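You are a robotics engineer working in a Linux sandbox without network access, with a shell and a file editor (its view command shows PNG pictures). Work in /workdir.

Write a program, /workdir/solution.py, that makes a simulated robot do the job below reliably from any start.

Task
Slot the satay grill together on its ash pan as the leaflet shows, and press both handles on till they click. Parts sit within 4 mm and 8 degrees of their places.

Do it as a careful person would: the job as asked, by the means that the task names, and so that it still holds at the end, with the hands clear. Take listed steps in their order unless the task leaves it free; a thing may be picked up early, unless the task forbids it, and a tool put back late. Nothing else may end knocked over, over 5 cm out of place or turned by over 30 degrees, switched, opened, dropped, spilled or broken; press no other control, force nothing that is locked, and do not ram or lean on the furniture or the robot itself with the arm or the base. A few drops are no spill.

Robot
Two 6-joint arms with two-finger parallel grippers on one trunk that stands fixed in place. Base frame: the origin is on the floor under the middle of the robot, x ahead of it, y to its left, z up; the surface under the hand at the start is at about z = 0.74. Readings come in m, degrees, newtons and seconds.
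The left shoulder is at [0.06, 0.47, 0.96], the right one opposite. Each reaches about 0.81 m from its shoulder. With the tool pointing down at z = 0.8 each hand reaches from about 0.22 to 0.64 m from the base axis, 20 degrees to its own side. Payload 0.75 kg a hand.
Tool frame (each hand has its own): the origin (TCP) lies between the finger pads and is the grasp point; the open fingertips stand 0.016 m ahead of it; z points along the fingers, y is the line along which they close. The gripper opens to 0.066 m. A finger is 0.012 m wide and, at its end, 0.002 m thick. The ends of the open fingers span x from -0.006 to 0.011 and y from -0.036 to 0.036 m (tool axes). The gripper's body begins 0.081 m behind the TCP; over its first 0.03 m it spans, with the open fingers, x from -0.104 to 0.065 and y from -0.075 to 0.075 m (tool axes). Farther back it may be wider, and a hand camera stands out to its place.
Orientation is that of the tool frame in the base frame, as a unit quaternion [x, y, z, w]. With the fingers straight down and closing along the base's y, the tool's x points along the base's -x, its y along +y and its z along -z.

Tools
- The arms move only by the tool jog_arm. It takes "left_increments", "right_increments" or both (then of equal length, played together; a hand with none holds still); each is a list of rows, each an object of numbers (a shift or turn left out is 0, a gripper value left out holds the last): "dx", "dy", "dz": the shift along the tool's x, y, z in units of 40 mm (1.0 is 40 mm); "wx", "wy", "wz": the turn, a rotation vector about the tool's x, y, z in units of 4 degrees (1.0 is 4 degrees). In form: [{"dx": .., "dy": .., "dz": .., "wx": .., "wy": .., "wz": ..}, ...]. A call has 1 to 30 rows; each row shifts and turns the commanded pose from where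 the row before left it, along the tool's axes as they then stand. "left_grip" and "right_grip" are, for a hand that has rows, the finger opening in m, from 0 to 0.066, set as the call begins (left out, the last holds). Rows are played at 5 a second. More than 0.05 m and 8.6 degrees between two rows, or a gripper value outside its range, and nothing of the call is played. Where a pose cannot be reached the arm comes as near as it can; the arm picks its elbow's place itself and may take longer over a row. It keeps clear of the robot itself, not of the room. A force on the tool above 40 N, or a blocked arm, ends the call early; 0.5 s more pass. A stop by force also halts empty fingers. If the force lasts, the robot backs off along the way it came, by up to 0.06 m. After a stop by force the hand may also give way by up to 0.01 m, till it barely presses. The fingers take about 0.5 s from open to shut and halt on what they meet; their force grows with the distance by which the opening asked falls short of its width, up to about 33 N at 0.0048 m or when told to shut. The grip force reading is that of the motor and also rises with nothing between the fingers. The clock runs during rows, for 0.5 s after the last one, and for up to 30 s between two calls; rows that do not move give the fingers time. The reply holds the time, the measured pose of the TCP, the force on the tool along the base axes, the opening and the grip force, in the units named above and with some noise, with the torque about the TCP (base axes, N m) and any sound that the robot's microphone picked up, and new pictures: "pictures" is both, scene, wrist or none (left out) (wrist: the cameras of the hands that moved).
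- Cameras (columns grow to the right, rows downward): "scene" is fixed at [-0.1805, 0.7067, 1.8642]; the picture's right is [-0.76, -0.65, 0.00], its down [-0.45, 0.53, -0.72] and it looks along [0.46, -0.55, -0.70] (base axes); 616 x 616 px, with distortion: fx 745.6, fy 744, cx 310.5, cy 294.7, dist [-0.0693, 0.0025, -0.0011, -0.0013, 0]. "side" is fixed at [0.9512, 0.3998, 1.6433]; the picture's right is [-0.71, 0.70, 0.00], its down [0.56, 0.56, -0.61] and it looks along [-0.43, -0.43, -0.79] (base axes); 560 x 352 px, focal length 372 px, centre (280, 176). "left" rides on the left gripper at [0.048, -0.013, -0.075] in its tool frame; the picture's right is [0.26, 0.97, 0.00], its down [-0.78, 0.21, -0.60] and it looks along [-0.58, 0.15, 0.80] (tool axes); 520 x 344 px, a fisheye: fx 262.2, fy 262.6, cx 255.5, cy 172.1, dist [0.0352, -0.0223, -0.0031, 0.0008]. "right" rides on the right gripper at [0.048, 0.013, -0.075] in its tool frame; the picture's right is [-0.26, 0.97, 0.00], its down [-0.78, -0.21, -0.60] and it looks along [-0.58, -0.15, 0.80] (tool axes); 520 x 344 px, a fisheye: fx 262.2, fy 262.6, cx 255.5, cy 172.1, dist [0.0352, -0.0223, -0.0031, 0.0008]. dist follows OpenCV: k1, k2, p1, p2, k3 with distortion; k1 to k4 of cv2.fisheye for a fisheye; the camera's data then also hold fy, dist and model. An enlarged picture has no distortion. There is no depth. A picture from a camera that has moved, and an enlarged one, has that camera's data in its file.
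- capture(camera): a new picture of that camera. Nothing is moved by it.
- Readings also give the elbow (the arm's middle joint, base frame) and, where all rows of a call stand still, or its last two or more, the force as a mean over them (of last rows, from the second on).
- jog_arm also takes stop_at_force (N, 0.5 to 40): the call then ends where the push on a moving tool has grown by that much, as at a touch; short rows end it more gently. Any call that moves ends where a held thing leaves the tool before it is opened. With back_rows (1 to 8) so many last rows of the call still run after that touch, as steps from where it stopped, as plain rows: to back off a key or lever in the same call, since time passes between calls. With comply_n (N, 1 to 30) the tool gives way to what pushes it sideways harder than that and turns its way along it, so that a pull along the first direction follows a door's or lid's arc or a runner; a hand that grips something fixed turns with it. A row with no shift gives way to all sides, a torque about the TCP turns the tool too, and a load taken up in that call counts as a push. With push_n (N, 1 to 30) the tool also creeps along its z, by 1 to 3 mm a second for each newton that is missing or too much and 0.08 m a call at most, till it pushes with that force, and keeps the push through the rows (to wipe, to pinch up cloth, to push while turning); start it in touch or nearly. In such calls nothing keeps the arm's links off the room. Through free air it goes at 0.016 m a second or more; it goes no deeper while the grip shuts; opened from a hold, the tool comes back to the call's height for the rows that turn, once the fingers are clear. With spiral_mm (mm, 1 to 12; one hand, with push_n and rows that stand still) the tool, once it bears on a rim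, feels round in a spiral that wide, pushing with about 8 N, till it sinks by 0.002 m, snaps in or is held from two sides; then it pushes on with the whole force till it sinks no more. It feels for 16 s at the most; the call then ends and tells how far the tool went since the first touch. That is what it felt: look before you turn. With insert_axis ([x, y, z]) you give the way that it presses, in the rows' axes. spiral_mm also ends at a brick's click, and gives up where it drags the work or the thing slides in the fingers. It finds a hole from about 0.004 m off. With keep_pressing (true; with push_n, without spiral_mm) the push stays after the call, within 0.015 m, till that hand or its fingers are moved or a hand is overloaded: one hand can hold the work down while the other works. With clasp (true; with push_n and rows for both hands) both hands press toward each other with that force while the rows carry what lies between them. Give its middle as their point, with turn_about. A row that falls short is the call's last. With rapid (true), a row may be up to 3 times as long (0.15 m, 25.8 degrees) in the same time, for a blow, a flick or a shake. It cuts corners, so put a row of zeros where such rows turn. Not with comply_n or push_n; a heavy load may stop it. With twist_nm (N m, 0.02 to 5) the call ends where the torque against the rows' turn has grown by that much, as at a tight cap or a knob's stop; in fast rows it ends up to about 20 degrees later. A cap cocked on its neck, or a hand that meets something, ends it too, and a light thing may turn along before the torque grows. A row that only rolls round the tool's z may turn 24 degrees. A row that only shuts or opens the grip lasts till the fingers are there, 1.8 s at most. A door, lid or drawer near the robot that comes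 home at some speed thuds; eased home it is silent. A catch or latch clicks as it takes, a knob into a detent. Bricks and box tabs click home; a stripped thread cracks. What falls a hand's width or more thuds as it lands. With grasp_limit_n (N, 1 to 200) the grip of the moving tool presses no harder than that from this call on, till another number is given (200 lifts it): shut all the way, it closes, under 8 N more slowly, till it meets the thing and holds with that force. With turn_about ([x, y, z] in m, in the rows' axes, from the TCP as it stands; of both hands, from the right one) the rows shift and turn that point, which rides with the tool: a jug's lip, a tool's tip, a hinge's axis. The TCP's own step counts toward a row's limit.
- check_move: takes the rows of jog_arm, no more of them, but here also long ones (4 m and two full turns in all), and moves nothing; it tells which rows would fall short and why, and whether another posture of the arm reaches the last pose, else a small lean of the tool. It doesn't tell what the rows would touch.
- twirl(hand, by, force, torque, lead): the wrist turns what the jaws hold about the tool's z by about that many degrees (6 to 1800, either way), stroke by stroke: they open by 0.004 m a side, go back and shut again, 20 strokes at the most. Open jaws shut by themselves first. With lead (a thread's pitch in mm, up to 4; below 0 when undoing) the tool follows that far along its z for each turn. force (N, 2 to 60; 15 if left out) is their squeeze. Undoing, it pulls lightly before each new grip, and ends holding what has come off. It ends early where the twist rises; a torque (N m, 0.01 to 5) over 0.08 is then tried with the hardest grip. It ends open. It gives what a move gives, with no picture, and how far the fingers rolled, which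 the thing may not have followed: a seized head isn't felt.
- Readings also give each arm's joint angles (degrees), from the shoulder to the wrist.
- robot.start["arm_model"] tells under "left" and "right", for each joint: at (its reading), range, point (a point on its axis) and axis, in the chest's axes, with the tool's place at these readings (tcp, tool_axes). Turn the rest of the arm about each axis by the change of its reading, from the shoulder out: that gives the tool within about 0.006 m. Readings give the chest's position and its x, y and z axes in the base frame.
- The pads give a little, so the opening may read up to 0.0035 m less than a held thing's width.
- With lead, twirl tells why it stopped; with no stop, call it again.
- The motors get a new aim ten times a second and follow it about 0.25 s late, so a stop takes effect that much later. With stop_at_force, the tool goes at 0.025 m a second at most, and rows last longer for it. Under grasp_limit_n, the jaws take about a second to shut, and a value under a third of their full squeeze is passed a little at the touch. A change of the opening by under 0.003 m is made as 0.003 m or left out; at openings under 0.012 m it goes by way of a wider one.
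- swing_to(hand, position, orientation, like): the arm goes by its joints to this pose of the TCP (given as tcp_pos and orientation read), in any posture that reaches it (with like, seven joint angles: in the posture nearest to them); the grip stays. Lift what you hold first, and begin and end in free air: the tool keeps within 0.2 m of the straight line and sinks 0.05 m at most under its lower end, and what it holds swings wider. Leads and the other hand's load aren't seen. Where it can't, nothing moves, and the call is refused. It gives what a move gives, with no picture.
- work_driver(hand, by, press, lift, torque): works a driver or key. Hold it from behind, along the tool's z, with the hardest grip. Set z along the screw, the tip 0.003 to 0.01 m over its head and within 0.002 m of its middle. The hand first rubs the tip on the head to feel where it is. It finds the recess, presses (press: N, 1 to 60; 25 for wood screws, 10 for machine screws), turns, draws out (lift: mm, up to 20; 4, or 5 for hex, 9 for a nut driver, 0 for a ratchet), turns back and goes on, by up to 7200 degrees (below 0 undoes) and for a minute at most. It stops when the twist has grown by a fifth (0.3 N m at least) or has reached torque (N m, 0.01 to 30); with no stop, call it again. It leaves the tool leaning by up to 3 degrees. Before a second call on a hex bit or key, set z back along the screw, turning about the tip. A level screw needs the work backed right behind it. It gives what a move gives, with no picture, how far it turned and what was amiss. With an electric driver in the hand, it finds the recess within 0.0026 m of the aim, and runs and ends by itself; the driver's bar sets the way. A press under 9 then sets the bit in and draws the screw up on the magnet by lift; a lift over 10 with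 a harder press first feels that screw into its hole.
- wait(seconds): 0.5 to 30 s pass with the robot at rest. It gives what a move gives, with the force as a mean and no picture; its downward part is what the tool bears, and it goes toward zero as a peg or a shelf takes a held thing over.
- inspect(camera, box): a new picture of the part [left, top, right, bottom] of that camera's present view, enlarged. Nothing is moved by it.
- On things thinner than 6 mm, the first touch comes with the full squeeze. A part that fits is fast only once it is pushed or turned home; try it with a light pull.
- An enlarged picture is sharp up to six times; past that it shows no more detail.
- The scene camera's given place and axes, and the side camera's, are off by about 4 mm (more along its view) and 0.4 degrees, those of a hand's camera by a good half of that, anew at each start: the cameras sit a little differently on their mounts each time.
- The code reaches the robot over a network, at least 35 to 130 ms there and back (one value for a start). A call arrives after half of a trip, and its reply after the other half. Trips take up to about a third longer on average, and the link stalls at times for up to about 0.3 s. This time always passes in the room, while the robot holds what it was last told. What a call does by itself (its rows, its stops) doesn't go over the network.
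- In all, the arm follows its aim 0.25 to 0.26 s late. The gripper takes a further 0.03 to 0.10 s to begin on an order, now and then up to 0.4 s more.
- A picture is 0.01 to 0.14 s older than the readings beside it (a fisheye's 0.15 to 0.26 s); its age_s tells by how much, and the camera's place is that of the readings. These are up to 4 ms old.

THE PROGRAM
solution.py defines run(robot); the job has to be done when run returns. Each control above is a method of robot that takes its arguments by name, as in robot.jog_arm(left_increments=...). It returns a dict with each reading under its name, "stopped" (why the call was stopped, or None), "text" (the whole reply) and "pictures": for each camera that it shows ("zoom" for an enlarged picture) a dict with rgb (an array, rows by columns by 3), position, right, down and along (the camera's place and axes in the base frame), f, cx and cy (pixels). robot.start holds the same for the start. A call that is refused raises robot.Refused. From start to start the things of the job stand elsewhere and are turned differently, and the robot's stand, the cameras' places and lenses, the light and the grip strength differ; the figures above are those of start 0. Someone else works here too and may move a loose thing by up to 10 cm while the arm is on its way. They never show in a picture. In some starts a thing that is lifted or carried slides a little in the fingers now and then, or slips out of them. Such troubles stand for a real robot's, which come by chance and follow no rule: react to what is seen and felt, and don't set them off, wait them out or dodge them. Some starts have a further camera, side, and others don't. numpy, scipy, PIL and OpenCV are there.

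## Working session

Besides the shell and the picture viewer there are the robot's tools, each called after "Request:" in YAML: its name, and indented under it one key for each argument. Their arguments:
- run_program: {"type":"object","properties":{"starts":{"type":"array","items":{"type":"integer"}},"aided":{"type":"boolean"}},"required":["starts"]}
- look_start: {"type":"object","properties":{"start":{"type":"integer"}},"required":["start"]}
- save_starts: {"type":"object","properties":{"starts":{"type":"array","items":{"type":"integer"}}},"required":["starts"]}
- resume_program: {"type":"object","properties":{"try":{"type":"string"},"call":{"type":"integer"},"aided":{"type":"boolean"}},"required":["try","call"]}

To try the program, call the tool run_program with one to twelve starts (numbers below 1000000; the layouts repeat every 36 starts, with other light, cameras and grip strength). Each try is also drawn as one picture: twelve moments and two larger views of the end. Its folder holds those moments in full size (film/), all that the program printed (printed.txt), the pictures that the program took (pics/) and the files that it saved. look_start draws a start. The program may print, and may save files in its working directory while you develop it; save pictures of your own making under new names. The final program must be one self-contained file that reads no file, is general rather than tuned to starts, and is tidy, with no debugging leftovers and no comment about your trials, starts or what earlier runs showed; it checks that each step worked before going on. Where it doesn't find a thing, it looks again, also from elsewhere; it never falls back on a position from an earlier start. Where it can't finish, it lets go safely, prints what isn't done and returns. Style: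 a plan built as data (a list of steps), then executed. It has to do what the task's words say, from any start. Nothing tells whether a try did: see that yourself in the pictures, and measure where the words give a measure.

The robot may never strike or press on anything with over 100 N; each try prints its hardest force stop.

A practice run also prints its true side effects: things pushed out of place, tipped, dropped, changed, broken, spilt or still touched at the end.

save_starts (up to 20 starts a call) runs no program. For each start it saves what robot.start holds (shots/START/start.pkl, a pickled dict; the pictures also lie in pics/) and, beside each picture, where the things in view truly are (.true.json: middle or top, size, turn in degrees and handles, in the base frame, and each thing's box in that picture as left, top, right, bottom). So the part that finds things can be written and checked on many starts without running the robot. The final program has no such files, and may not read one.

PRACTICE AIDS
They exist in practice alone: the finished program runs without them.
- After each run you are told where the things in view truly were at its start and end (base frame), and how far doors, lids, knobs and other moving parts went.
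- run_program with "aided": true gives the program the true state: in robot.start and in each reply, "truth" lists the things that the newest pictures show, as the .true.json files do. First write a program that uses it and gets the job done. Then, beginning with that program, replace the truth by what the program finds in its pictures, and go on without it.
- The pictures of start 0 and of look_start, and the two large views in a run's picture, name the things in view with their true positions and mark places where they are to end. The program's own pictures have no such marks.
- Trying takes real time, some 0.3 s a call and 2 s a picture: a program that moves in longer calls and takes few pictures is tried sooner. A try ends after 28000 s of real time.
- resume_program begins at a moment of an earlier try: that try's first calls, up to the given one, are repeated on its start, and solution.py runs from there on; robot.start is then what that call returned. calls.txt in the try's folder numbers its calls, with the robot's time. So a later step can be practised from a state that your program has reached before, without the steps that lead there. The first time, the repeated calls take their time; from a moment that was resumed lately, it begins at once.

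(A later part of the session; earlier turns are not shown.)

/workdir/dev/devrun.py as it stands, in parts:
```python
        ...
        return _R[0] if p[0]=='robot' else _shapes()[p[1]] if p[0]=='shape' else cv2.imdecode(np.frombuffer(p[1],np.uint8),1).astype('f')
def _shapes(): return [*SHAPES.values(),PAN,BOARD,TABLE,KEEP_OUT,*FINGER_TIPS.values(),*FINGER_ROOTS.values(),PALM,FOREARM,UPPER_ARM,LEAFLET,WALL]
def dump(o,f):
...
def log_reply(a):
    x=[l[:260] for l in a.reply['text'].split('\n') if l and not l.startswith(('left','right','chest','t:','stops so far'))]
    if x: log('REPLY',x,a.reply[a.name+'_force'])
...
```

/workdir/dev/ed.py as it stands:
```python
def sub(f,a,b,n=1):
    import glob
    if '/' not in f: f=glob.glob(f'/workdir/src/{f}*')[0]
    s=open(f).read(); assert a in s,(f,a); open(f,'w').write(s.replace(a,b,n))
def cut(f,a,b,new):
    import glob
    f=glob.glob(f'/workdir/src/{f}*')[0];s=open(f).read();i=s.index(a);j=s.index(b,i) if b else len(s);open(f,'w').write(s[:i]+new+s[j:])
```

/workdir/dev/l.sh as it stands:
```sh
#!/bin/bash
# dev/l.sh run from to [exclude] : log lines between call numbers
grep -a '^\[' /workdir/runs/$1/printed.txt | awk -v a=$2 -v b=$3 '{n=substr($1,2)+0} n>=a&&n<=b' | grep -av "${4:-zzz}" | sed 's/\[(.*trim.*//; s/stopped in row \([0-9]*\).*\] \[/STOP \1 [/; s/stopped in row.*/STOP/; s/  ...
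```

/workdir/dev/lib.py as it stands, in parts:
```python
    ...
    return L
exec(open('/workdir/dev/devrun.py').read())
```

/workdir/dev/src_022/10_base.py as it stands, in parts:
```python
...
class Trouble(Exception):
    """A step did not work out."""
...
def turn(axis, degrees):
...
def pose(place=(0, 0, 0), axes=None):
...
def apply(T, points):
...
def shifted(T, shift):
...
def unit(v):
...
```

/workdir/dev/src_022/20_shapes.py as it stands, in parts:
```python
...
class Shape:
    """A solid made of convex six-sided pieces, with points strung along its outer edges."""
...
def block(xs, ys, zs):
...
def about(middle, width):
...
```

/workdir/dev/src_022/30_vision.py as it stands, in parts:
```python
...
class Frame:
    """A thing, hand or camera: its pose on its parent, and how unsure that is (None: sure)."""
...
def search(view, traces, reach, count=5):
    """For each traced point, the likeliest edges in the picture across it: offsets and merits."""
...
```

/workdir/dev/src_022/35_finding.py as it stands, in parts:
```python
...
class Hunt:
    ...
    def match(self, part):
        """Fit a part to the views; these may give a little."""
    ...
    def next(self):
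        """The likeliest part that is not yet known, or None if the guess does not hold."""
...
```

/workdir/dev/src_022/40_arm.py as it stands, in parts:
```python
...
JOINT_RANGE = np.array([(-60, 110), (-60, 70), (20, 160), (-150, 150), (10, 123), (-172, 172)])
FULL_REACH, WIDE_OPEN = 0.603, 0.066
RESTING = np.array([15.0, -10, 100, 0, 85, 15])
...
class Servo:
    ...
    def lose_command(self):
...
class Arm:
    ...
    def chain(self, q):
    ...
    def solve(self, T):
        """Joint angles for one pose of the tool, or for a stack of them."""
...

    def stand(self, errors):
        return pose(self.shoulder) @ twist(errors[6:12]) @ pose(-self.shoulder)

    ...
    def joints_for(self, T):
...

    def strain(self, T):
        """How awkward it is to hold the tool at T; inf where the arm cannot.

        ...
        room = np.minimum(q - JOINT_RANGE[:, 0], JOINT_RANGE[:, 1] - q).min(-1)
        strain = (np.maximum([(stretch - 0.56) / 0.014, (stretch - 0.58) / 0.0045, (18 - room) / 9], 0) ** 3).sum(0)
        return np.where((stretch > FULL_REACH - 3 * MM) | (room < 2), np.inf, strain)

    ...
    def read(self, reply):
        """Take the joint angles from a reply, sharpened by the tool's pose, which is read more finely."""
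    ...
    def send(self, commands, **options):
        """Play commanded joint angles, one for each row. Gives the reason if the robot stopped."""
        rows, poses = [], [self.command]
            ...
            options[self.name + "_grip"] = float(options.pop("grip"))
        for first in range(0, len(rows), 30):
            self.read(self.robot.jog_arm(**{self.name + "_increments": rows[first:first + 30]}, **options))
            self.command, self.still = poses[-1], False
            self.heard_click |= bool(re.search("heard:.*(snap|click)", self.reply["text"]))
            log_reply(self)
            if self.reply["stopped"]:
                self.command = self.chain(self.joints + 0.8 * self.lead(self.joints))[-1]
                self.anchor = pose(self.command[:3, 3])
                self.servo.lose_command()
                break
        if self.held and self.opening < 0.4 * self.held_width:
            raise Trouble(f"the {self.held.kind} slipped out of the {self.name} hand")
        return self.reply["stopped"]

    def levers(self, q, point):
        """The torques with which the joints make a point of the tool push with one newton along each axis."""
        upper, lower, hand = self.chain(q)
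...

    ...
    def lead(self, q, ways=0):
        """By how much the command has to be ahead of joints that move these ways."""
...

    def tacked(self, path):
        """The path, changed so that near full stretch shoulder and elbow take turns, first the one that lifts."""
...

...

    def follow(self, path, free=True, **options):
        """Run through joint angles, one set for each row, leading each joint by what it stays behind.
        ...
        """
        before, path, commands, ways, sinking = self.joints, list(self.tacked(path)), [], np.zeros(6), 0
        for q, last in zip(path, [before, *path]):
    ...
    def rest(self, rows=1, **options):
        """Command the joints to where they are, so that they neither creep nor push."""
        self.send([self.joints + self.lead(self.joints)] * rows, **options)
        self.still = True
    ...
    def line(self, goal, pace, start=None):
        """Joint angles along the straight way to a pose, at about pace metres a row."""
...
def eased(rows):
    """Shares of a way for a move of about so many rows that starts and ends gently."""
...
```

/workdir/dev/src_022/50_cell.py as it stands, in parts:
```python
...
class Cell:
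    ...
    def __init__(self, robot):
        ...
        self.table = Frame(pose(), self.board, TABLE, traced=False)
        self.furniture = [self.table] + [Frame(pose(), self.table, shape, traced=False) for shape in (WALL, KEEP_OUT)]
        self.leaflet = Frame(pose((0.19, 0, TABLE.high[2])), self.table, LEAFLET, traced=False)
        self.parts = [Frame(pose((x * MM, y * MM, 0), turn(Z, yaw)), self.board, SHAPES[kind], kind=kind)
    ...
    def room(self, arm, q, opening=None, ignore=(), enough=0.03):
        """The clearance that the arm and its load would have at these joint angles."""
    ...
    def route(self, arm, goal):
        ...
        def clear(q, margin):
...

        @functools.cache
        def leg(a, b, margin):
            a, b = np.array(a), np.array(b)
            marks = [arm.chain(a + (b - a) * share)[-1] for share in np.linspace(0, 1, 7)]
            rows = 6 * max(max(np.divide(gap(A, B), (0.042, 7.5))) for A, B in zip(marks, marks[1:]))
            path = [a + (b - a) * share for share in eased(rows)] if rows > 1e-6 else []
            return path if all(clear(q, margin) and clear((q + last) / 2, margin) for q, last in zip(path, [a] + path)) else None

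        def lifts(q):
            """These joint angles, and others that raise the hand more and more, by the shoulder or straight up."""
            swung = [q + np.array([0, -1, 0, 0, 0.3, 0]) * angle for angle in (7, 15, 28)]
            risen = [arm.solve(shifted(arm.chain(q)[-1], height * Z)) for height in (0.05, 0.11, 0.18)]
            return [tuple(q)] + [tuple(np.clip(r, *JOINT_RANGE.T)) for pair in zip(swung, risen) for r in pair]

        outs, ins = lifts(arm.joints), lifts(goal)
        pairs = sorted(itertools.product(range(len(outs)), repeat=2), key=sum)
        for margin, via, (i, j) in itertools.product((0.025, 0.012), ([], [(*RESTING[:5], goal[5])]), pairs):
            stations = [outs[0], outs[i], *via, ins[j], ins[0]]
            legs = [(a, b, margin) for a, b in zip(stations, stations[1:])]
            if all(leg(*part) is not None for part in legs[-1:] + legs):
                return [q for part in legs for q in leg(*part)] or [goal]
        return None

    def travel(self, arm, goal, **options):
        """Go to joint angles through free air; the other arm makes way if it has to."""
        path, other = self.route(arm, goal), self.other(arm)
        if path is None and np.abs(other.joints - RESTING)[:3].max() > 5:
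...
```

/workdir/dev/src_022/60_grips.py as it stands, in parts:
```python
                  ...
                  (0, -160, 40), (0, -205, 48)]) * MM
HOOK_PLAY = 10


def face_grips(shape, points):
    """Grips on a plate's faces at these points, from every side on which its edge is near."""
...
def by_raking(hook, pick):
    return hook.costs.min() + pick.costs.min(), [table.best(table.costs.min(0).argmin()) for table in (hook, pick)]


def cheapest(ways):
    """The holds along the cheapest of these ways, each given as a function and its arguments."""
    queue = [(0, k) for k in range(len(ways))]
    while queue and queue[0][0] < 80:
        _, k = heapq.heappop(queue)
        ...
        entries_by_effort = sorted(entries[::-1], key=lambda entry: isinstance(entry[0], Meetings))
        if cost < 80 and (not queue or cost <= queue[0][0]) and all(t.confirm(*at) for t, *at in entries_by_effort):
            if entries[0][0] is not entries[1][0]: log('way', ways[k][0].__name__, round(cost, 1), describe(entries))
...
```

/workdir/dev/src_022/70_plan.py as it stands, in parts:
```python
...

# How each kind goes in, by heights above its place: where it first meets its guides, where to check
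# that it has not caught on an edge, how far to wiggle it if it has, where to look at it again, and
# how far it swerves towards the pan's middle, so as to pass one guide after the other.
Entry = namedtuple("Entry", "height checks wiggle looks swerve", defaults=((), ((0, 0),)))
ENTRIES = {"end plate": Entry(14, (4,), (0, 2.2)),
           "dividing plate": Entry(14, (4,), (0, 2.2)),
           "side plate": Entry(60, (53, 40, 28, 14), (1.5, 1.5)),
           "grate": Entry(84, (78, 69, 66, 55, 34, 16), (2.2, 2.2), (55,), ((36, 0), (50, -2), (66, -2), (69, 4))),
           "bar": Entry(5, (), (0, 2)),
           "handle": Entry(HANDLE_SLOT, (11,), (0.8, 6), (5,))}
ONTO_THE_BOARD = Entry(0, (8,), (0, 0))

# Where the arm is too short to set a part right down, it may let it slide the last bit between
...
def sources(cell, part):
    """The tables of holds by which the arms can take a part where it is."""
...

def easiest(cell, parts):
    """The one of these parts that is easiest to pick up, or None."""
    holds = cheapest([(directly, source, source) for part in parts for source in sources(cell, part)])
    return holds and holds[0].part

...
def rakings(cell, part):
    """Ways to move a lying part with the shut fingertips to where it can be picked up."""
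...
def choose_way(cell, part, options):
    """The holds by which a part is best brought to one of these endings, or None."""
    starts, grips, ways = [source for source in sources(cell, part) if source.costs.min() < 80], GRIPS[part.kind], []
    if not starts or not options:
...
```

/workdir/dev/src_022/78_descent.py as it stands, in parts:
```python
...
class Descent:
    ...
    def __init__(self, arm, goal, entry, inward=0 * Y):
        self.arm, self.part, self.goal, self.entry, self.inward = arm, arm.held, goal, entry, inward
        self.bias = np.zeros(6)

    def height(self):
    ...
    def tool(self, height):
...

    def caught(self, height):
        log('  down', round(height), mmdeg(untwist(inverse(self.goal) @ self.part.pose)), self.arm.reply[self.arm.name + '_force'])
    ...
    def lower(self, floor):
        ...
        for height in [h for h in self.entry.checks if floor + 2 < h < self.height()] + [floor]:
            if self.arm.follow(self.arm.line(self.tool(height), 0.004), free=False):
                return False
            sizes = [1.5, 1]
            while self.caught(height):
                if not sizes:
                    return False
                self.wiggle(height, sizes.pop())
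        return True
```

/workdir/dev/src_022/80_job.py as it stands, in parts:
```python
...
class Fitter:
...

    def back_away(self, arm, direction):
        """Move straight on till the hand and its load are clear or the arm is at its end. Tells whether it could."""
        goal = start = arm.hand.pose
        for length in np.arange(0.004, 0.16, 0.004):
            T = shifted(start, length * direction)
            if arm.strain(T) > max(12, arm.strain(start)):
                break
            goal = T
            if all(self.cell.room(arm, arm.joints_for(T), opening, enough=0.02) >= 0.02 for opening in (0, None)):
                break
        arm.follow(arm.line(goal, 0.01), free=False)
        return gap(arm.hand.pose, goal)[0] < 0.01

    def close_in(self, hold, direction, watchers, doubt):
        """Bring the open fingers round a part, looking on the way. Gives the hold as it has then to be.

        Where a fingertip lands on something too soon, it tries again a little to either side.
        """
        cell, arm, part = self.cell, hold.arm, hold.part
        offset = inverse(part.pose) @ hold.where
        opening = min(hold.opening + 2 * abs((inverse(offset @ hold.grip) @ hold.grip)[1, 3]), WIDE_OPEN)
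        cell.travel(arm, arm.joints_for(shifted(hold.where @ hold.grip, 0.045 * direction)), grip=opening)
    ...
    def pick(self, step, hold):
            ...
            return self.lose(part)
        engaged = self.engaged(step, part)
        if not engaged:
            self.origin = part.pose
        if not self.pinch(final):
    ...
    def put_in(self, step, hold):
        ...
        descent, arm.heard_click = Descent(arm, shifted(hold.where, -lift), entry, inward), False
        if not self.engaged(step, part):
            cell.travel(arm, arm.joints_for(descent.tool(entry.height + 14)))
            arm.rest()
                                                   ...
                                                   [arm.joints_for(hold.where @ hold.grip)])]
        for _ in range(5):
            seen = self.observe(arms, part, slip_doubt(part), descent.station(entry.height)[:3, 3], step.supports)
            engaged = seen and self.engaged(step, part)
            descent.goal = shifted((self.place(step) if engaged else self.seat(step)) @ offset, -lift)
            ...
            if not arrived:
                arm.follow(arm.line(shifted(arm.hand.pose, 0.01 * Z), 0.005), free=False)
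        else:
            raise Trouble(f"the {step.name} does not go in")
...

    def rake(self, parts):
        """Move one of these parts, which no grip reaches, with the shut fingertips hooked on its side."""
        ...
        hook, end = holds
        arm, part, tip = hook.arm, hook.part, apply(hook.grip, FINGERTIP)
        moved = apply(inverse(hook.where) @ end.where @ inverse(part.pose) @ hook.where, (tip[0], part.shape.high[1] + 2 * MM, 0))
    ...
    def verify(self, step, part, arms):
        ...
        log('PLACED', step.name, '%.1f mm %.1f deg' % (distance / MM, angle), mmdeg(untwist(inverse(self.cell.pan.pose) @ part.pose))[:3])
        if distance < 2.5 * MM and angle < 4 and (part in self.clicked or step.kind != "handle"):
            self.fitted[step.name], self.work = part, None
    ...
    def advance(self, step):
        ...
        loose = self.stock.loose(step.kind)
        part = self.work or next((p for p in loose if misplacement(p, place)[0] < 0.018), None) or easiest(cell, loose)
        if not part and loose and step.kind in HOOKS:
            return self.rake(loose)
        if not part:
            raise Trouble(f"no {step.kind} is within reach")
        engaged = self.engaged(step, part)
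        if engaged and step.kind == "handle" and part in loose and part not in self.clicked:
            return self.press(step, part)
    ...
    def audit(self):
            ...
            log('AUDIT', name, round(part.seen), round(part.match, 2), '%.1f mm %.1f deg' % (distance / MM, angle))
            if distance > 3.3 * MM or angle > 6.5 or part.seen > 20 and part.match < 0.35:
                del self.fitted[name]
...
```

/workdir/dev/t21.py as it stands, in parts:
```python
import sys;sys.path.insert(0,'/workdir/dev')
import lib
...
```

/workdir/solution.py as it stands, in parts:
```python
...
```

```bash
cd /workdir && sed -n 105,187p src/20_shapes.py; grep -ah "PLACED.*grate" runs/02[12]*/printed.txt | cut -d']' -f2- | tr -s ' ' | sort | cut -c8-70 | paste - - | column -t -s$'\t'
```

```text
    throat = edge + np.sign(floor - edge) * flare_depth
    return [(a - flare, edge), (a, throat), (a, floor), (b, floor), (b, throat), (b + flare, edge)]


def sheet(bottom, top):
    """A plate in the x-z plane, between two outlines of (x, z) points."""
    stops = sorted({x for x, _ in bottom + top})
    return [[(x, y, np.interp(x, *zip(*outline))) for x in (a + 1e-6, b - 1e-6)
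             for y in about(0, 3) for outline in (bottom, top)] for a, b in zip(stops, stops[1:])]


def loft(*sections):
    """Pieces between four-cornered sections."""
    return [list(a) + list(b) for a, b in zip(sections, sections[1:])]


# Each part has its origin in the middle of its underside and is gripped across its y axis.
SIGNS = (-1, 1)
SLOT_X, CHANNEL_Y, BAR_PITCH = 47.0, 100.0, 36.0
PAN_FLOOR, SLOT_FLOOR, SIDE_SLOT, NOTCH_FLOOR, HANDLE_SLOT = 6.0, 42.0, 26.0, 63.0, 16.0
CROSS_FOOT = [(-62.5, 2.5), (-60, 0), (60, 0), (62.5, 2.5)]


def cross_plate(height, middle):
    slots = [notch(s * SLOT_X, 4, height, SLOT_FLOOR, 2.5, 2.5) for s in SIGNS]
    return sheet(CROSS_FOOT, [(-62.5, height)] + slots[0] + middle + slots[1] + [(62.5, height)])


SHAPES = {
    "end plate": Shape(black=cross_plate(76, [(-18, 76), (-18, 101), (-16, 104), (16, 104), (18, 101), (18, 76)])),
    "dividing plate": Shape(bright=cross_plate(62, [])),
    "side plate": Shape(blue=sheet(
        [(-116, 0)] + [p for k in (-1, 0, 1) for p in notch(k * CHANNEL_Y, 4, 0, SIDE_SLOT, 2.5, 2.5)] + [(116, 0)],
        [(-116, 68)] + [p for k in range(-2, 3) for p in notch(k * BAR_PITCH, 9, 68, NOTCH_FLOOR, 2.5, 2.5)]
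        + [(116, 68)])),
    "grate": Shape(steel=[block(about(0, 94), about(0, 88), (22, 25)), block(about(0, 28), about(0, 4), (25, 47))]
                   + [block(about(0, 94), (s * 41, s * 44), (0, 22)) for s in SIGNS]),
    "bar": Shape(bright=[block(about(0, 124), about(0, 8), (0, 8))]),
    "handle": Shape(wood=[block(about(0, 60), about(0, 22), (0, 24))]),
}
# Turns about its middle that leave a part the same, and those that leave it much alike.
HALF_TURNS, ROLLS = [pose(), turned(Z, 180)], [turned(X, 90 * k) for k in range(4)]
SAME = {kind: [a @ b for a in HALF_TURNS for b in (ROLLS if kind == "bar" else ROLLS[:1])] for kind in SHAPES}
ALIKE = {"grate": [pose(), turned(Z, 90)], "handle": ROLLS[:2], "bar": ROLLS[:1]}
ALIKE.update({kind: ROLLS[::2] for kind in SHAPES if kind not in ALIKE})
WEIGHTS = {"end plate": 2.3, "dividing plate": 1.7, "side plate": 3.4, "grate": 2.5, "bar": 0.6, "handle": 0.2}
PAN = Shape(steel=[block(about(0, 132), about(0, 244), (0, PAN_FLOOR))]
            + [block((s * 63, s * 66), about(0, 244), (PAN_FLOOR, 16)) for s in SIGNS]
            + [block(about(0, 126), (s * 119, s * 122), (PAN_FLOOR, 16)) for s in SIGNS]
            + [[(x, k * CHANNEL_Y + s * y, z) for x in about(0, 76) for y, top in rib for z in (PAN_FLOOR, top)]
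               for k in (-1, 0, 1) for s in SIGNS for rib in (((2, 17), (4, 20)), ((4, 20), (6, 20)))])

# The kitting board, from the middle of its top: the pan's nest and the racks of the plates.
BOARD_TOP, NEST = 0.75, (15, 0)
RACKS = [("end plate", -70, 205, 0), ("dividing plate", -70, 275, 0), ("end plate", -70, 345, 0),
         ("side plate", 52, 290, 90), ("side plate", 112, 290, 90)]
BOARD = Shape(
    board=[block(about(0, 320), about(0, 860), (-10, 0))],
    wood=[block(about(x, 70), (y + s * 2, y + s * 10), (0, 14)) for _, x, y, yaw in RACKS if not yaw for s in SIGNS]
    + [block((x + s * 4, x + s * 10), about(y + t * 52, 32), (0, 16))
       for _, x, y, yaw in RACKS if yaw for s in SIGNS for t in SIGNS]
    + [block((NEST[0] + s * a, NEST[0] + s * 73), (t * b, t * c), (0, 5))
       for s in SIGNS for t in SIGNS for a, b, c in ((67, 104, 123), (48, 123, 129))])

TABLE = Shape(table=[block((-215, 570), (-610, 900), (-40, -10))])
WALL = Shape(unknown=[block((-600, 570), (-700, -590), (-10, 900))])
# Room that is left to the things at the table's left end, and the leaflet from the middle of its foot.
KEEP_OUT = Shape(unknown=[block((50, 400), (470, 900), (-10, 100))])
LEAFLET = Shape(paper=[block((0, 3), about(0, 420), (0, 300)) @ turn(Y, 30).T, block((3, 190), about(0, 420), (0, 3))])

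# The robot: a finger from its tip back, the gripper's body in the tool frame, and the arm's links.
FINGER = [[(-2.4, 0.4, 17), (-2.4, 1.9, 17), (8.45, -0.05, 16.05), (8.45, 2, 16.05)]] + [
    [(x, y, z) for x in xs for y in (inner, 27.5)] for xs, inner, z in
    [((-22.4, 19.8), 5.8, -41.7), ((-24.6, 28.5), 5.5, -47), ((-27.5, 29), 6.5, -58), ((-22, 21.5), 7, -65), ((-21, 21), 7, -82)]]
FINGERTIP, FINGER_HALF_WIDTH = np.array([3, 0, 16.5]) * MM, 6.0
FINGER_TIPS = {s: Shape(robot=np.array(loft(*FINGER[:2])) * (1, s, 1)) for s in SIGNS}
FINGER_ROOTS = {s: Shape(robot=np.array(loft(*FINGER[1:])) * (1, s, 1)) for s in SIGNS}
PALM = Shape(robot=[block((-22, 22), (-76, 76), (-110, -81)), block((-35, 30), (-28, 28), (-222, -110)),
                    block((22, 68), (-27, 27), (-104, -76)), block((-108, -35), (-42, 42), (-136, -92))])
FOREARM = Shape(robot=[block((-33, 33), (-33, 33), (-30, 320))])
UPPER_ARM = Shape(robot=[block((-25, 25), (-35, 35), (0, 270)), block((-25, 80), (-35, 35), (270, 325))])

bash: column: command not found
```

```bash
cd /workdir && grep -ah "PLACED" runs/02[12]*/printed.txt | python3 -c "
import sys,re,numpy as np
from collections import defaultdict
D=defaultdict(list)
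for l in sys.stdin:
    m=re.search(r'PLACED (.*?) ([\d.]+) mm ([\d.]+) deg \[(.*)\]',l)
    D[m[1]].append([float(m[2]),float(m[3])]+[float(x) for x in m[4].split()])
np.set_printoptions(precision=1,suppress=True)
for k,v in D.items():
    v=np.array(v);print(k,len(v),'min',v.min(0),'med',np.median(v,0),'max',v.max(0))
"
```

```text
right end plate 27 min [   0.2    0.    -0.8 -100.5    5.6] med [  0.6   0.3   0.2 -99.9   5.9] max [  4.4   5.4   0.7 -99.3   6.1]
left end plate 27 min [ 0.3  0.  -0.8 99.5  5.5] med [ 0.7  0.1  0.1 99.9  5.7] max [  4.5   5.3   0.6 100.6   6.1]
dividing plate 24 min [ 0.3  0.  -0.6 -0.5  5.5] med [ 0.6  0.2  0.1 -0.   5.7] max [2.5 5.3 0.7 0.7 6. ]
far side plate 18 min [ 0.2  0.1 46.3 -0.5 21.4] med [ 0.6  0.2 47.1 -0.1 21.8] max [ 1.5  0.4 47.6  1.5 22.1]
near side plate 18 min [  0.2   0.  -47.8  -0.6  21.4] med [  0.7   0.2 -46.9   0.4  21.7] max [  1.5   0.3 -46.    1.4  21.9]
right grate 18 min [  0.5   0.1  -1.9 -51.7   5.3] med [  1.4   0.2  -0.5 -50.8   5.7] max [  2.6   0.6   2.5 -48.6   6.5]
left grate 16 min [ 0.5  0.1 -1.6 47.4  5.4] med [ 1.1  0.3 -0.2 49.9  5.6] max [ 2.6  1.9  2.  51.1  7.6]
middle bar 16 min [ 0.5  0.3 -2.6 -0.7 84. ] med [ 0.9  0.6  0.3  0.2 84.5] max [ 2.6  1.5  1.2  0.6 84.8]
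inner left bar 15 min [ 0.4  0.6 -1.1 35.3 83.9] med [ 0.9  1.   0.1 35.8 84.5] max [ 2.1  2.3  2.  36.6 84.7]
outer left bar 15 min [ 0.5  0.6 -1.8 71.3 84.2] med [ 1.2  1.2  0.7 72.  84.5] max [ 1.8  2.3  1.7 72.9 84.8]
inner right bar 16 min [  0.5   0.2  -3.3 -36.4  84.2] med [  1.    0.7   0.3 -35.8  84.6] max [  3.3   1.4   2.2 -35.2  84.9]
outer right bar 14 min [  0.4   0.4  -2.  -72.6  84.3] med [  0.8   0.8   0.  -72.   84.6] max [  2.1   1.5   1.6 -71.1  84.8]
right handle 28 min [   0.3    0.1   -0.6 -101.    93.4] med [   0.8    0.5    0.1 -100.    94.4] max [  1.5   1.8   0.7 -99.1  95.2]
left handle 30 min [ 0.3  0.2 -0.7 98.9 93.3] med [  1.    0.7  -0.1 100.   94.6] max [  2.1   1.7   0.7 101.8  95.3]
```

```bash
cd /workdir && cat > /tmp/e.py <<'E'
import sys;sys.path.insert(0,'/workdir/dev')
from ed import *
sub('20',"""# The robot: a finger from its tip back, the gripper's body in the tool frame, and the arm's links.
""","""# The robot: the platform that bears its arms, a finger from its tip back, the gripper's body in
# the tool frame, and the arm's links.
PLATFORM = Shape(robot=[block((-240, 190), about(0, 1240), (790, 836))])
""")
sub('50',"""        self.furniture = [self.table] + [Frame(pose(), self.table, shape, traced=False) for shape in (WALL, KEEP_OUT)]
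""","""        self.furniture = [self.table, Frame(pose(), shape=PLATFORM, traced=False)]
        self.furniture += [Frame(pose(), self.table, shape, traced=False) for shape in (WALL, KEEP_OUT)]
""")
sub('/workdir/dev/devrun.py',"LEAFLET,WALL]","LEAFLET,WALL,PLATFORM]")
sub('/workdir/dev/devrun.py',"""if l and not l.startswith(('left','right','chest','t:','stops so far'))]""","""if l and not l.startswith(('left_','right_','left joints','right joints','chest','t:','stops so far'))]""")
cut('40',"""        for first in range(0, len(rows), 30):""","""    def levers(""",'''        for first in range(0, len(rows), 30):
            self.read(self.robot.jog_arm(**{self.name + "_increments": rows[first:first + 30]}, **options))
            self.command, self.still = poses[-1], False
            self.heard_click |= bool(re.search("heard:.*(snap|click)", self.reply["text"]))
            log_reply(self)
            stopped = self.reply["stopped"] or "out of reach" in self.reply["text"]
            if stopped:
                self.command = self.chain(self.joints + 0.8 * self.lead(self.joints))[-1]
                self.anchor = pose(self.command[:3, 3])
                self.servo.lose_command()
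                break
        if self.held and self.opening < 0.4 * self.held_width:
            raise Trouble(f"the {self.held.kind} slipped out of the {self.name} hand")
        return bool(stopped)

''')
sub('40','Gives the reason if the robot stopped.','Tells whether the robot stopped short.')
sub('40','''    def stand(self, errors):''','''    def swung(self, q, shoulder, elbow):
        """These joint angles with the shoulder and the elbow turned on, and the hand pointing as before."""
        before, after = (self.chain(angles)[-1] for angles in (q, q + np.array([0, shoulder, elbow, 0, 0, 0])))
        return self.solve(shifted(before, apply(after, -HAND_LENGTH * Z) - apply(before, -HAND_LENGTH * Z)))

    def bent(self, q):
        """These joint angles, with the hand drawn nearer if the elbow is too straight."""
        more = STRAIGHT_ELBOW + 2 - q[2]
        return self.swung(q, -more / 2, more) if more > 1 else q

    def stand(self, errors):''')
cut('40','''    def tacked(''','''    def follow(''','''    def tacked(self, start, path):
        """The path, changed so that near full stretch shoulder and elbow take turns, first the one that lifts."""
        def crossing(step):
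            change = step[1] - step[0]
            return np.sign(change[2]) * (change[1] * change[2] < -1e-9 and min(step[0][2], step[1][2]) < STRAIGHT_ELBOW)

        for crossed, steps in itertools.groupby(zip([start, *path], path), crossing):
            (first, *_), rows = zip(*steps)
            top = np.minimum(first, rows[-1])
            up, down = (first - top) @ SINKING, (rows[-1] - top) @ SINKING
            if crossed and min(up, down) > 2 * MM:
                between = first + (rows[-1] - first) * up / (up + down)
                top = self.swung(between, *(top - between)[1:3])
                distance = gap(self.chain(first)[-1], self.chain(rows[-1])[-1])[0]
                pace = np.clip(max(distance / len(rows), (up + down) / 10), 4 * MM, min((up + down) / len(rows), 0.04))
                rows = [a + (b - a) * share for a, b, way in ((first, top, up), (top, rows[-1], down)) for share in eased(way / pace)]
            yield from rows

''')
sub('40','list(self.tacked(path))','list(self.tacked(self.joints, path))')
sub('40','''        self.send([self.joints + self.lead(self.joints)] * rows, **options)''','''        q = self.joints + 0.5 * URGE * (self.joints[2] < STRAIGHT_ELBOW)
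        self.send([q + self.lead(q)] * rows, **options)''')
E
python3 /tmp/e.py; for r in 022_start6 022_start39 022_start11 022_start16; do echo $r; grep -a "stopped" runs/$r/printed.txt | cut -c1-90 | head -8; done
```

```text
022_start6
[397 983s] REPLY ['stopped in row 12 (right hand): the force on the tool passed its limit 
022_start39
[382 1015s] REPLY ['stopped in row 4 (right hand): the force on the tool passed its limit 
[385 1025s] REPLY ['stopped in row 4 (right hand): the force on the tool passed its limit 
[388 1035s] REPLY ['stopped in row 4 (right hand): the force on the tool passed its limit 
[390 1043s] REPLY ['stopped in row 3 (right hand): the force on the tool passed its limit 
022_start11
[266 681s] REPLY ['stopped in row 30 (left hand): the force on the tool passed its limit a
022_start16
[330 783s] REPLY ['stopped in row 21 (right hand): the force on the tool passed its limit 
[362 992s] REPLY ['stopped in row 9 (right hand): the held thing left the tool; the comman
```

```bash
cd /workdir && cat > /tmp/e.py <<'E'
import sys;sys.path.insert(0,'/workdir/dev')
from ed import *
sub('40','np.clip(max(distance / len(rows), (up + down) / 10), 4 * MM, min((up + down) / len(rows), 0.04))','np.clip(distance / len(rows), 4 * MM, (up + down) / len(rows))')
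cut('50','''        @functools.cache
        def leg(''','''    def travel(''','''        @functools.cache
        def leg(a, b, margin):
            a, b = np.array(a), np.array(b)
            marks = [arm.chain(a + (b - a) * share)[-1] for share in np.linspace(0, 1, 7)]
            rows = 6 * max(max(np.divide(gap(A, B), (0.042, 7.5))) for A, B in zip(marks, marks[1:]))
            path = list(arm.tacked(a, [a + (b - a) * share for share in eased(rows)])) if rows > 1e-6 else []
            return path if all(clear(q, margin) and clear((q + last) / 2, margin) for q, last in zip(path, [a] + path)) else None

        def lifts(q):
            """Joint angles with a bent elbow that raise the hand more and more, by the shoulder or straight up."""
            swung = [arm.bent(q) + np.array([0, -1, 0, 0, 0.3, 0]) * angle for angle in (7, 15, 28)]
            risen = [arm.bent(arm.solve(shifted(arm.chain(q)[-1], height * Z))) for height in (0.05, 0.11, 0.18)]
            return [tuple(arm.bent(q))] + [tuple(np.clip(r, *JOINT_RANGE.T)) for pair in zip(swung, risen) for r in pair]

        outs, ins = lifts(arm.joints), lifts(goal)
        pairs = sorted(itertools.product(range(len(outs)), repeat=2), key=sum)
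        detours = [[]] * (gap(ends[0][0], ends[1][0])[0] < 0.06 and abs(goal[0] - arm.joints[0]) < 4)
        detours += [[outs[i], *via, ins[j]] for via in ([], [(*RESTING[:5], goal[5])]) for i, j in pairs]
        for margin, detour in itertools.product((0.025, 0.012), detours):
            stations = [tuple(arm.joints), *detour, tuple(goal)]
            legs = [(a, b, margin) for a, b in zip(stations, stations[1:])]
            if all(leg(*part) is not None for part in legs[-1:] + legs):
                return [q for part in legs for q in leg(*part)] or [goal]
        return None

''')
sub('50','''detours = [[]] * (gap(ends[0][0], ends[1][0])[0] < 0.06 and abs(goal[0] - arm.joints[0]) < 4)''','''detours = [[]] if gap(ends[0][0], ends[1][0])[0] < 0.06 and abs(goal[0] - arm.joints[0]) < 4 else []''')
sub('40','''    def strain(self, T):''','''    def leant_to(self, T, stretch, most):
        """The pose T, turned by so many degrees at the most, so that the arm's stretch comes near to this."""
        reach = unit(apply(T, -HAND_LENGTH * Z) - self.shoulder)
        axis = np.cross(T[:3, 2], reach)
        angle = (self.stretch(T) - stretch) / (HAND_LENGTH * np.linalg.norm(axis) + MM) / DEG
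        return pose(T[:3, 3], turn(unit(axis), np.clip(angle, -most, most)) @ T[:3, :3])

    def strain(self, T):''')
cut('80','''    def back_away(''','''    def close_in(''','''    def back_away(self, arm, direction):
        """Move straight on till the hand and its load are clear or the arm is at its end. Tells whether it could.

        A nearly straight elbow keeps its angle meanwhile; the hand leans a little instead.
        """
        start, way = arm.hand.pose, 0

        def station(length):
            T, stretch = shifted(start, length * direction), arm.stretch(start)
            return arm.leant_to(T, stretch if stretch > EASY_REACH else min(arm.stretch(T), EASY_REACH), 70 * length)

        for length in np.arange(0.004, 0.16, 0.004):
            if arm.strain(station(length)) > max(12, 1.2 * arm.strain(start)):
                break
            way = length
            if all(self.cell.room(arm, arm.joints_for(station(way)), opening, enough=0.02) >= 0.02 for opening in (0, None)):
                break
        arm.follow([arm.joints_for(station(share * way)) for share in eased(way / 0.01)], free=False)
        return gap(arm.hand.pose, station(way))[0] < 0.01

''')
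sub('40','FULL_REACH, WIDE_OPEN = 0.603, 0.066','FULL_REACH, EASY_REACH, WIDE_OPEN = 0.603, 0.56, 0.066')
sub('40','[(stretch - 0.56) / 0.014,','[(stretch - EASY_REACH) / 0.014,')
E
python3 /tmp/e.py; dev/l.sh 022_start16 326 364 zzz 150; dev/l.sh 022_start39 368 392 zzz 150
```

```text
[326] grasp right grate 3.8 [-0.5 0. -0.72 0.08 0.1 0.07]
[327] way directly 6.5 r#1 c6.5 lean45 at(12,49) w4/25 s575 n2
[330] REPLY ['STOP 21 [11.7, 6.7, -1.4]
[330] TROUBLE the right arm is held up
[330] way directly 7.2 r#1 c7.2 lean45 at(12,49) w4/25 s576 n2
[331] travel right 3 err [-0.02 1.38 -0.23 0.43 0.09 0.46]
[332] aim left 4.6629491641042735 31 [-0.17 0.06 0.1 ]
[333] travel left 19 err [-0.05 -0.04 0.44 -0.17 -0.19 0.98]
[338] see grate 115 0.86 [-2.92 -2.06 -4.73 -2.48 0.44 0.31] 
[339] down 78 [ 2.56 -1.22 77.34 0.58 -0.11 0.85] [12.5, 8.8, 3.1]
[340] down 69 [ 6.75 5.05 71.21 1.42 -0.19 0.03] [-5.2, -5.0, -0.3]
[342] down 69 [ 8.61 4.92 65.02 0.88 -0.75 0.01] [-16.1, -14.1, -2.4]
[343] down 66 [ 2.44 5.12 68.39 1.35 -0.38 -0.14] [4.8, 0.1, 2.1]
[345] down 66 [ 3.04 4.52 62.05 1.11 -0.63 0.12] [3.0, 1.6, 0.7]
[346] down 55 [ 1.57 5.12 59.11 1.44 -0.36 0.28] [-7.7, -7.9, 2.1]
[347] down 55 [ 0.27 4.42 57.64 1.29 -0.01 0.04] [-12.1, -9.5, 2.3]
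[349] down 55 [ 0.88 3.96 56.17 1.36 -0.15 0.42] [3.8, 1.5, 2.9]
[354] see grate 61 0.84 [-0.43 5.18 -0.2 6.51 0.67 -0.46] 
[356] down 55 [ 2.14 6.84 60.26 1.64 0.18 0.1 ] [-13.8, -12.8, 1.7]
[358] down 55 [ 1.08 6.59 59.77 1.45 0.22 0.05] [-18.7, -14.5, 1.7]
[359] down 55 [ 0.64 4.47 53.48 1.3 0. 0.05] [15.9, 10.6, 4.0]
[360] down 34 [-1.52 3.38 43.72 1.59 0.37 0.28] [-7.9, -6.9, 5.2]
[361] down 34 [-0.43 2.15 37.84 1.16 0.18 0.3 ] [-17.1, -12.3, 2.8]
[362] REPLY ['STOP 9 [12.9, 8.9, 0.8]
[362] TROUBLE the grate slipped out of the right hand
[364] way directly 12.3 r#0 c5.8 lean45 at(-12,50) w4/25 s574 n3 | r#0 c6.5 lean45 at(-12,50) w4/25 s574 n27
[369] glide right 4 miss 1.11 mm 0.07 deg 
[372] glide right 2 miss 2.64 mm 0.19 deg 
[373] grasp right grate 3.5 [0.03 0.53 2.48 0.03 0.05 0.31]
[373] way by_the_board 13.6 r#2 c0.4 lean21 at(1,54) w4/32 s488 n5 | r#2 c1.5 lean33 at(0,51) w28/56 s457 n16 | r#3 c9.2 lean33 at(0,51) w28/42 s535 n
[375] TROUBLE the right arm finds no free way
[376] way by_the_board 13.6 r#2 c0.4 lean21 at(1,54) w4/32 s488 n5 | r#2 c1.5 lean33 at(0,51) w28/56 s457 n16 | r#3 c9.2 lean33 at(0,51) w28/42 s535 n
[377] TROUBLE the right arm finds no free way
[378] way by_the_board 13.6 r#2 c0.4 lean21 at(1,54) w4/32 s488 n5 | r#2 c1.5 lean33 at(0,51) w28/56 s457 n16 | r#3 c9.2 lean33 at(0,51) w28/42 s535 n
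[379] TROUBLE the right arm finds no free way
[380] way by_the_board 13.6 r#2 c0.4 lean21 at(1,54) w4/32 s488 n5 | r#2 c1.5 lean33 at(0,51) w28/56 s457 n16 | r#3 c9.2 lean33 at(0,51) w28/42 s535 n
[382] REPLY ['STOP 4 [-4.0, -2.1, -1.1]
[382] TROUBLE the right arm is held up
[383] way by_the_board 13.6 r#2 c0.4 lean21 at(1,54) w4/32 s488 n5 | r#2 c1.5 lean33 at(0,51) w28/56 s455 n15 | r#3 c9.2 lean33 at(0,51) w28/42 s535 n
[385] REPLY ['STOP 4 [3.6, 1.7, -0.8]
[385] TROUBLE the right arm is held up
[386] way by_the_board 13.6 r#2 c0.4 lean21 at(1,54) w4/32 s488 n5 | r#2 c1.5 lean33 at(0,51) w28/56 s455 n15 | r#3 c9.2 lean33 at(0,51) w28/42 s535 n
[388] REPLY ['STOP 4 [-3.1, -3.0, -0.6]
[388] TROUBLE the right arm is held up
[388] way directly 0.4 r#28 c0.4 lean21 at(1,54) w4/32 s527 n11
[390] REPLY ['STOP 3 [-14.1, -9.2, -3.6]
```

```bash
cd /workdir && cat > /tmp/a.py <<'E'
import pickle,glob,re,os
L=pickle.load(open('/workdir/runs/022_start16/log.pkl','rb'))
print([(i,round(L[i][2]['right_width']*1000,1)) for i in range(326,363) if 'right_width' in L[i][2]])
# growth of the opening during all descents
for d in sorted(glob.glob('/workdir/runs/02[12]*')):
    L=pickle.load(open(d+'/log.pkl','rb'));out=[];w0={};kind=None
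    for l in open(d+'/printed.txt',errors='ignore'):
        m=re.match(r'\[(\d+) \d+s\] +(grasp (\w+) ([a-z ]+) ([\d.]+)|down (-?\d+))',l)
        if not m: continue
        i=int(m[1])
        if m[3]: h,kind,w=m[3],m[4],float(m[5])
        else:
            g=L[i][2][h+'_width']*1000-w
            if abs(g)>0.55: out.append(f'{i}:{kind[:4]}@{m[6]}:{g:.1f}')
    print(os.path.basename(d),' '.join(out)[:400])
E
python3 /tmp/a.py
```

```text
[(326, 3.8), (327, 3.8), (328, 3.8), (329, 3.8), (330, 3.8), (331, 3.8), (332, 3.8), (333, 3.8), (334, 3.8), (339, 3.8), (340, 3.8), (341, 3.8), (342, 3.5), (343, 3.5), (344, 3.8), (345, 3.8), (346, 3.8), (347, 3.8), (348, 4.2), (349, 4.2), (350, 3.8), (355, 4.2), (356, 3.8), (357, 3.8), (358, 4.2), (359, 5.1), (360, 7.0), (361, 7.7), (362, 0.0)]
021_start10 
021_start11 
021_start12 
021_start14 
021_start17 
021_start3 
021_start4 
021_start5 
021_start6 
021_start9 
022_start0 
022_start10 
022_start11 
022_start15 
022_start16 359:grat@55:1.3 360:grat@34:3.2 361:grat@34:3.9
022_start3 
022_start39 
022_start40 
022_start6 
022_start7 
```

```bash
cd /workdir && cat > /tmp/e.py <<'E'
import sys;sys.path.insert(0,'/workdir/dev')
from ed import *
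sub('78','self.bias = np.zeros(6)','self.bias, self.width = np.zeros(6), arm.opening')
sub('78','''    def caught(self, height):''','''    def pried(self):
        """Tells whether the part hangs on one side, so that it twists the fingers apart."""
        return self.arm.opening > self.width + 1.1 * MM

    def caught(self, height):''')
sub('78','''            if self.arm.follow(self.arm.line(self.tool(height), 0.004), free=False):
                return False
            sizes = [1.5, 1]
            while self.caught(height):
                if not sizes:
                    return False
                self.wiggle(height, sizes.pop())
        return True
''','''            if self.arm.follow(self.arm.line(self.tool(height), 0.004), free=False) or self.pried():
                return False
            sizes = [1.5, 1]
            while self.caught(height):
                if not sizes or self.pried():
                    return False
                self.wiggle(height, sizes.pop())
        return True

    def relieve(self, wholly):
        """Lift the part off what it has caught on, or wholly out of its guides."""
        rise = max(self.entry.height + 10 - self.height(), 10) if wholly or self.pried() else 10
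        self.arm.follow(self.arm.line(shifted(self.arm.hand.pose, rise * MM * Z), 0.005), free=False)
''')
sub('80','''        if not self.engaged(step, part):
            cell.travel(arm, arm.joints_for(descent.tool(entry.height + 14)))''','''        engaged = self.engaged(step, part)
        if not engaged:
            cell.travel(arm, arm.joints_for(descent.tool(entry.height + 14)))''')
sub('80','''        for _ in range(5):
            seen = self.observe(arms, part, slip_doubt(part), descent.station(entry.height)[:3, 3], step.supports)
            engaged = seen and self.engaged(step, part)''','''        for attempt in range(6):
            seen = self.observe(arms, part, slip_doubt(part), descent.station(entry.height)[:3, 3], step.supports)
            engaged = (engaged or attempt > 0) and seen and self.engaged(step, part)''')
sub('80','''                arm.follow(arm.line(shifted(arm.hand.pose, 0.01 * Z), 0.005), free=False)
        else:''','''                descent.relieve(wholly=attempt == 2)
        else:''')
sub('80','''        if distance < 2.5 * MM and angle < 4 and''','''        if distance < ENTRIES[step.kind].play * MM and angle < 4 and''')
sub('80','''            if distance > 3.3 * MM or angle > 6.5 or''','''            if distance > (2 + ENTRIES[part.kind].play / 2) * MM or angle > 6.5 or''')
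cut('70','# How each kind goes in','ONTO_THE_BOARD','''# How each kind goes in, by heights above its place: where it first meets its guides, where to check
# that it has not caught on an edge, how far to wiggle it if it has, where to look at it again, how
# far it swerves towards the pan's middle, so as to pass one guide after the other, and how far from
# its place it may come to sit.
Entry = namedtuple("Entry", "height checks wiggle looks swerve play", defaults=((), ((0, 0),), 2.5))
ENTRIES = {"end plate": Entry(14, (4,), (0, 2.2)),
           "dividing plate": Entry(14, (4,), (0, 2.2)),
           "side plate": Entry(60, (53, 40, 28, 14), (1.5, 1.5)),
           "grate": Entry(84, (78, 69, 66, 55, 34, 16), (2.2, 2.2), (55,), ((36, 0), (50, -2), (66, -2), (69, 4)), 3.4),
           "bar": Entry(5, (), (0, 2)),
           "handle": Entry(HANDLE_SLOT, (11,), (0.8, 6), (5,))}
''')
# rake first when a pick is too awkward
sub('60','def cheapest(ways):\n    """The holds along the cheapest of these ways, each given as a function and its arguments."""','def cheapest(ways, most=DEAREST):\n    """The holds along the cheapest of these ways, each given as a function and its arguments, or None."""')
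sub('60','queue[0][0] < 80:','queue[0][0] < most:')
sub('60','if cost < 80 and','if cost < most and')
sub('60','HOOK_PLAY = 10\n','HOOK_PLAY = 10\n# Ways that cost more than the first are taken only if need be, and those over the second never.\nDEAR, DEAREST = 45, 80\n')
sub('70','source.costs.min() < 80]','source.costs.min() < DEAREST]')
sub('70','def easiest(cell, parts):','def easiest(cell, parts, most):')
sub('70','for source in sources(cell, part)])\n    return holds and','for source in sources(cell, part)], most)\n    return holds and')
cut('80','''    def rake(''','''        arm, part, tip = hook.arm''','''    def rake(self, hook, end):
        """Move a part that no grip reaches to where one does, with the shut fingertips hooked on its side."""
''')
cut('80','''        part = self.work or next((p for p in loose''','''        if not part:
            raise Trouble(f"no {step.kind} is within''','''        part = self.work or next((p for p in loose if misplacement(p, place)[0] < 0.018), None)
        for most in (DEAR, DEAREST):
            part = part or easiest(cell, loose, most)
            holds = not part and step.kind in HOOKS and cheapest([way for p in loose for way in rakings(cell, p)], most)
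            if holds:
                return self.rake(*holds)
''')
sub('60','return hook.costs.min() + pick.costs.min(),','return hook.costs.min() + 2 * pick.costs.min(),')
E
python3 /tmp/e.py; cat dev/t21.py; cat dev/t17.py | head -30; cat dev/build.py
```

```text
import sys;sys.path.insert(0,'/workdir/dev')
import lib
from lib import *
from multiprocessing import Pool
lib.log=lambda *a:None
run_,kind=sys.argv[1],sys.argv[2]
S=sorted(glob.glob(f'/workdir/runs/{run_}/state_*.pkl'),key=lambda s:int(re.findall(r'(\d+)\.pkl',s)[0]))
f=next(F for F in map(undump,S) if len(F.fitted)>=5);c=f.cell
for a in c.arms: a.trim=None;a.joints=RESTING.copy();a.posture(a.joints,.066)
p=f.stock.loose(kind)[0];c.parts[:]=[*f.fitted.values(),p]
def one(k):
    g=np.random.default_rng(k)
    while 1:
        x,y,yaw=g.uniform(.05,.26),g.uniform(-.52,-.17),g.uniform(0,180)
        T=c.board.pose@pose((x,y,0 if x<.15 and y>-.42 else -.01),turn(Z,yaw))
        if clearance([Frame(shifted(T,3*MM*Z),shape=p.shape)],[t for t in c.things() if t is not p])>MM: break
    p.pose=T;t=time.time()
    if easiest(c,[p]): return 'pick',
    h=cheapest(list(rakings(c,p)))
    return ('rake' if h else 'none'),round(x,3),round(y,3),round(yaw),round(time.time()-t,1),h and apply(h[0].grip,FINGERTIP).round(3)[0],h and (h[0].where[0,1]).round(1)
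R=Pool(os.cpu_count()).map(one,range(int(sys.argv[3])))
print(Counter(r[0] for r in R))
for r in sorted(r for r in R if r[0]!='pick')[:int(sys.argv[4])]: print(*r)
import sys;sys.path.insert(0,'/workdir/dev')
import lib
from lib import *
os.chdir('/workdir/v')
for n0,n in((589,592),(642,645)):
    r=Rec(Replay('017_start17',n));f=undump(f'/workdir/runs/017_start17/state_{n0}.pkl');patch(f);c=f.cell;p=f.stock.loose('bar')[0];a=c.arms[1]
    for x in c.arms: x.trim=None;x.read(r.start);x.still=True
    v=c.look([a],apply(p.pose,p.shape.middle),.095);P0=p.local
    for name,T in (('as is',P0),('unrolled',inverse(c.board.pose)@unrolled(p)),('truth',pose((.064,-.451,-.01),turn(Z,-8)))):
        p.local=T;ok=name!='as is' and settle(p,c.things())
        c.measure(v,[a],{p:level_doubt(p.pose,2,2,.4,.6)});s=fit(v,c.bodies(),[p],[p])
        print(name,ok,round(s),round(p.seen),round(p.match,2),apply(p.local,p.shape.middle)/MM,p.local[:3,0],[round(x.match,2) for x in v])
import glob,re
out=[]
for f in sorted(glob.glob('/workdir/src/*.py')):
    out.append(''.join(l for l in open(f) if not re.match(r'\s*((if .*|else): )?(log|snap|dump|log_reply)\(',l)).strip('\n'))
s='\n\n\n'.join(out)+'\n'
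assert not re.search(r'\b(?<!\.)(log|snap|dump|log_reply|mmdeg|describe)\(',s)
compile(s,'solution.py','exec');open('/workdir/solution.py','w').write(s);print(len(s.split('\n')),'lines')
```

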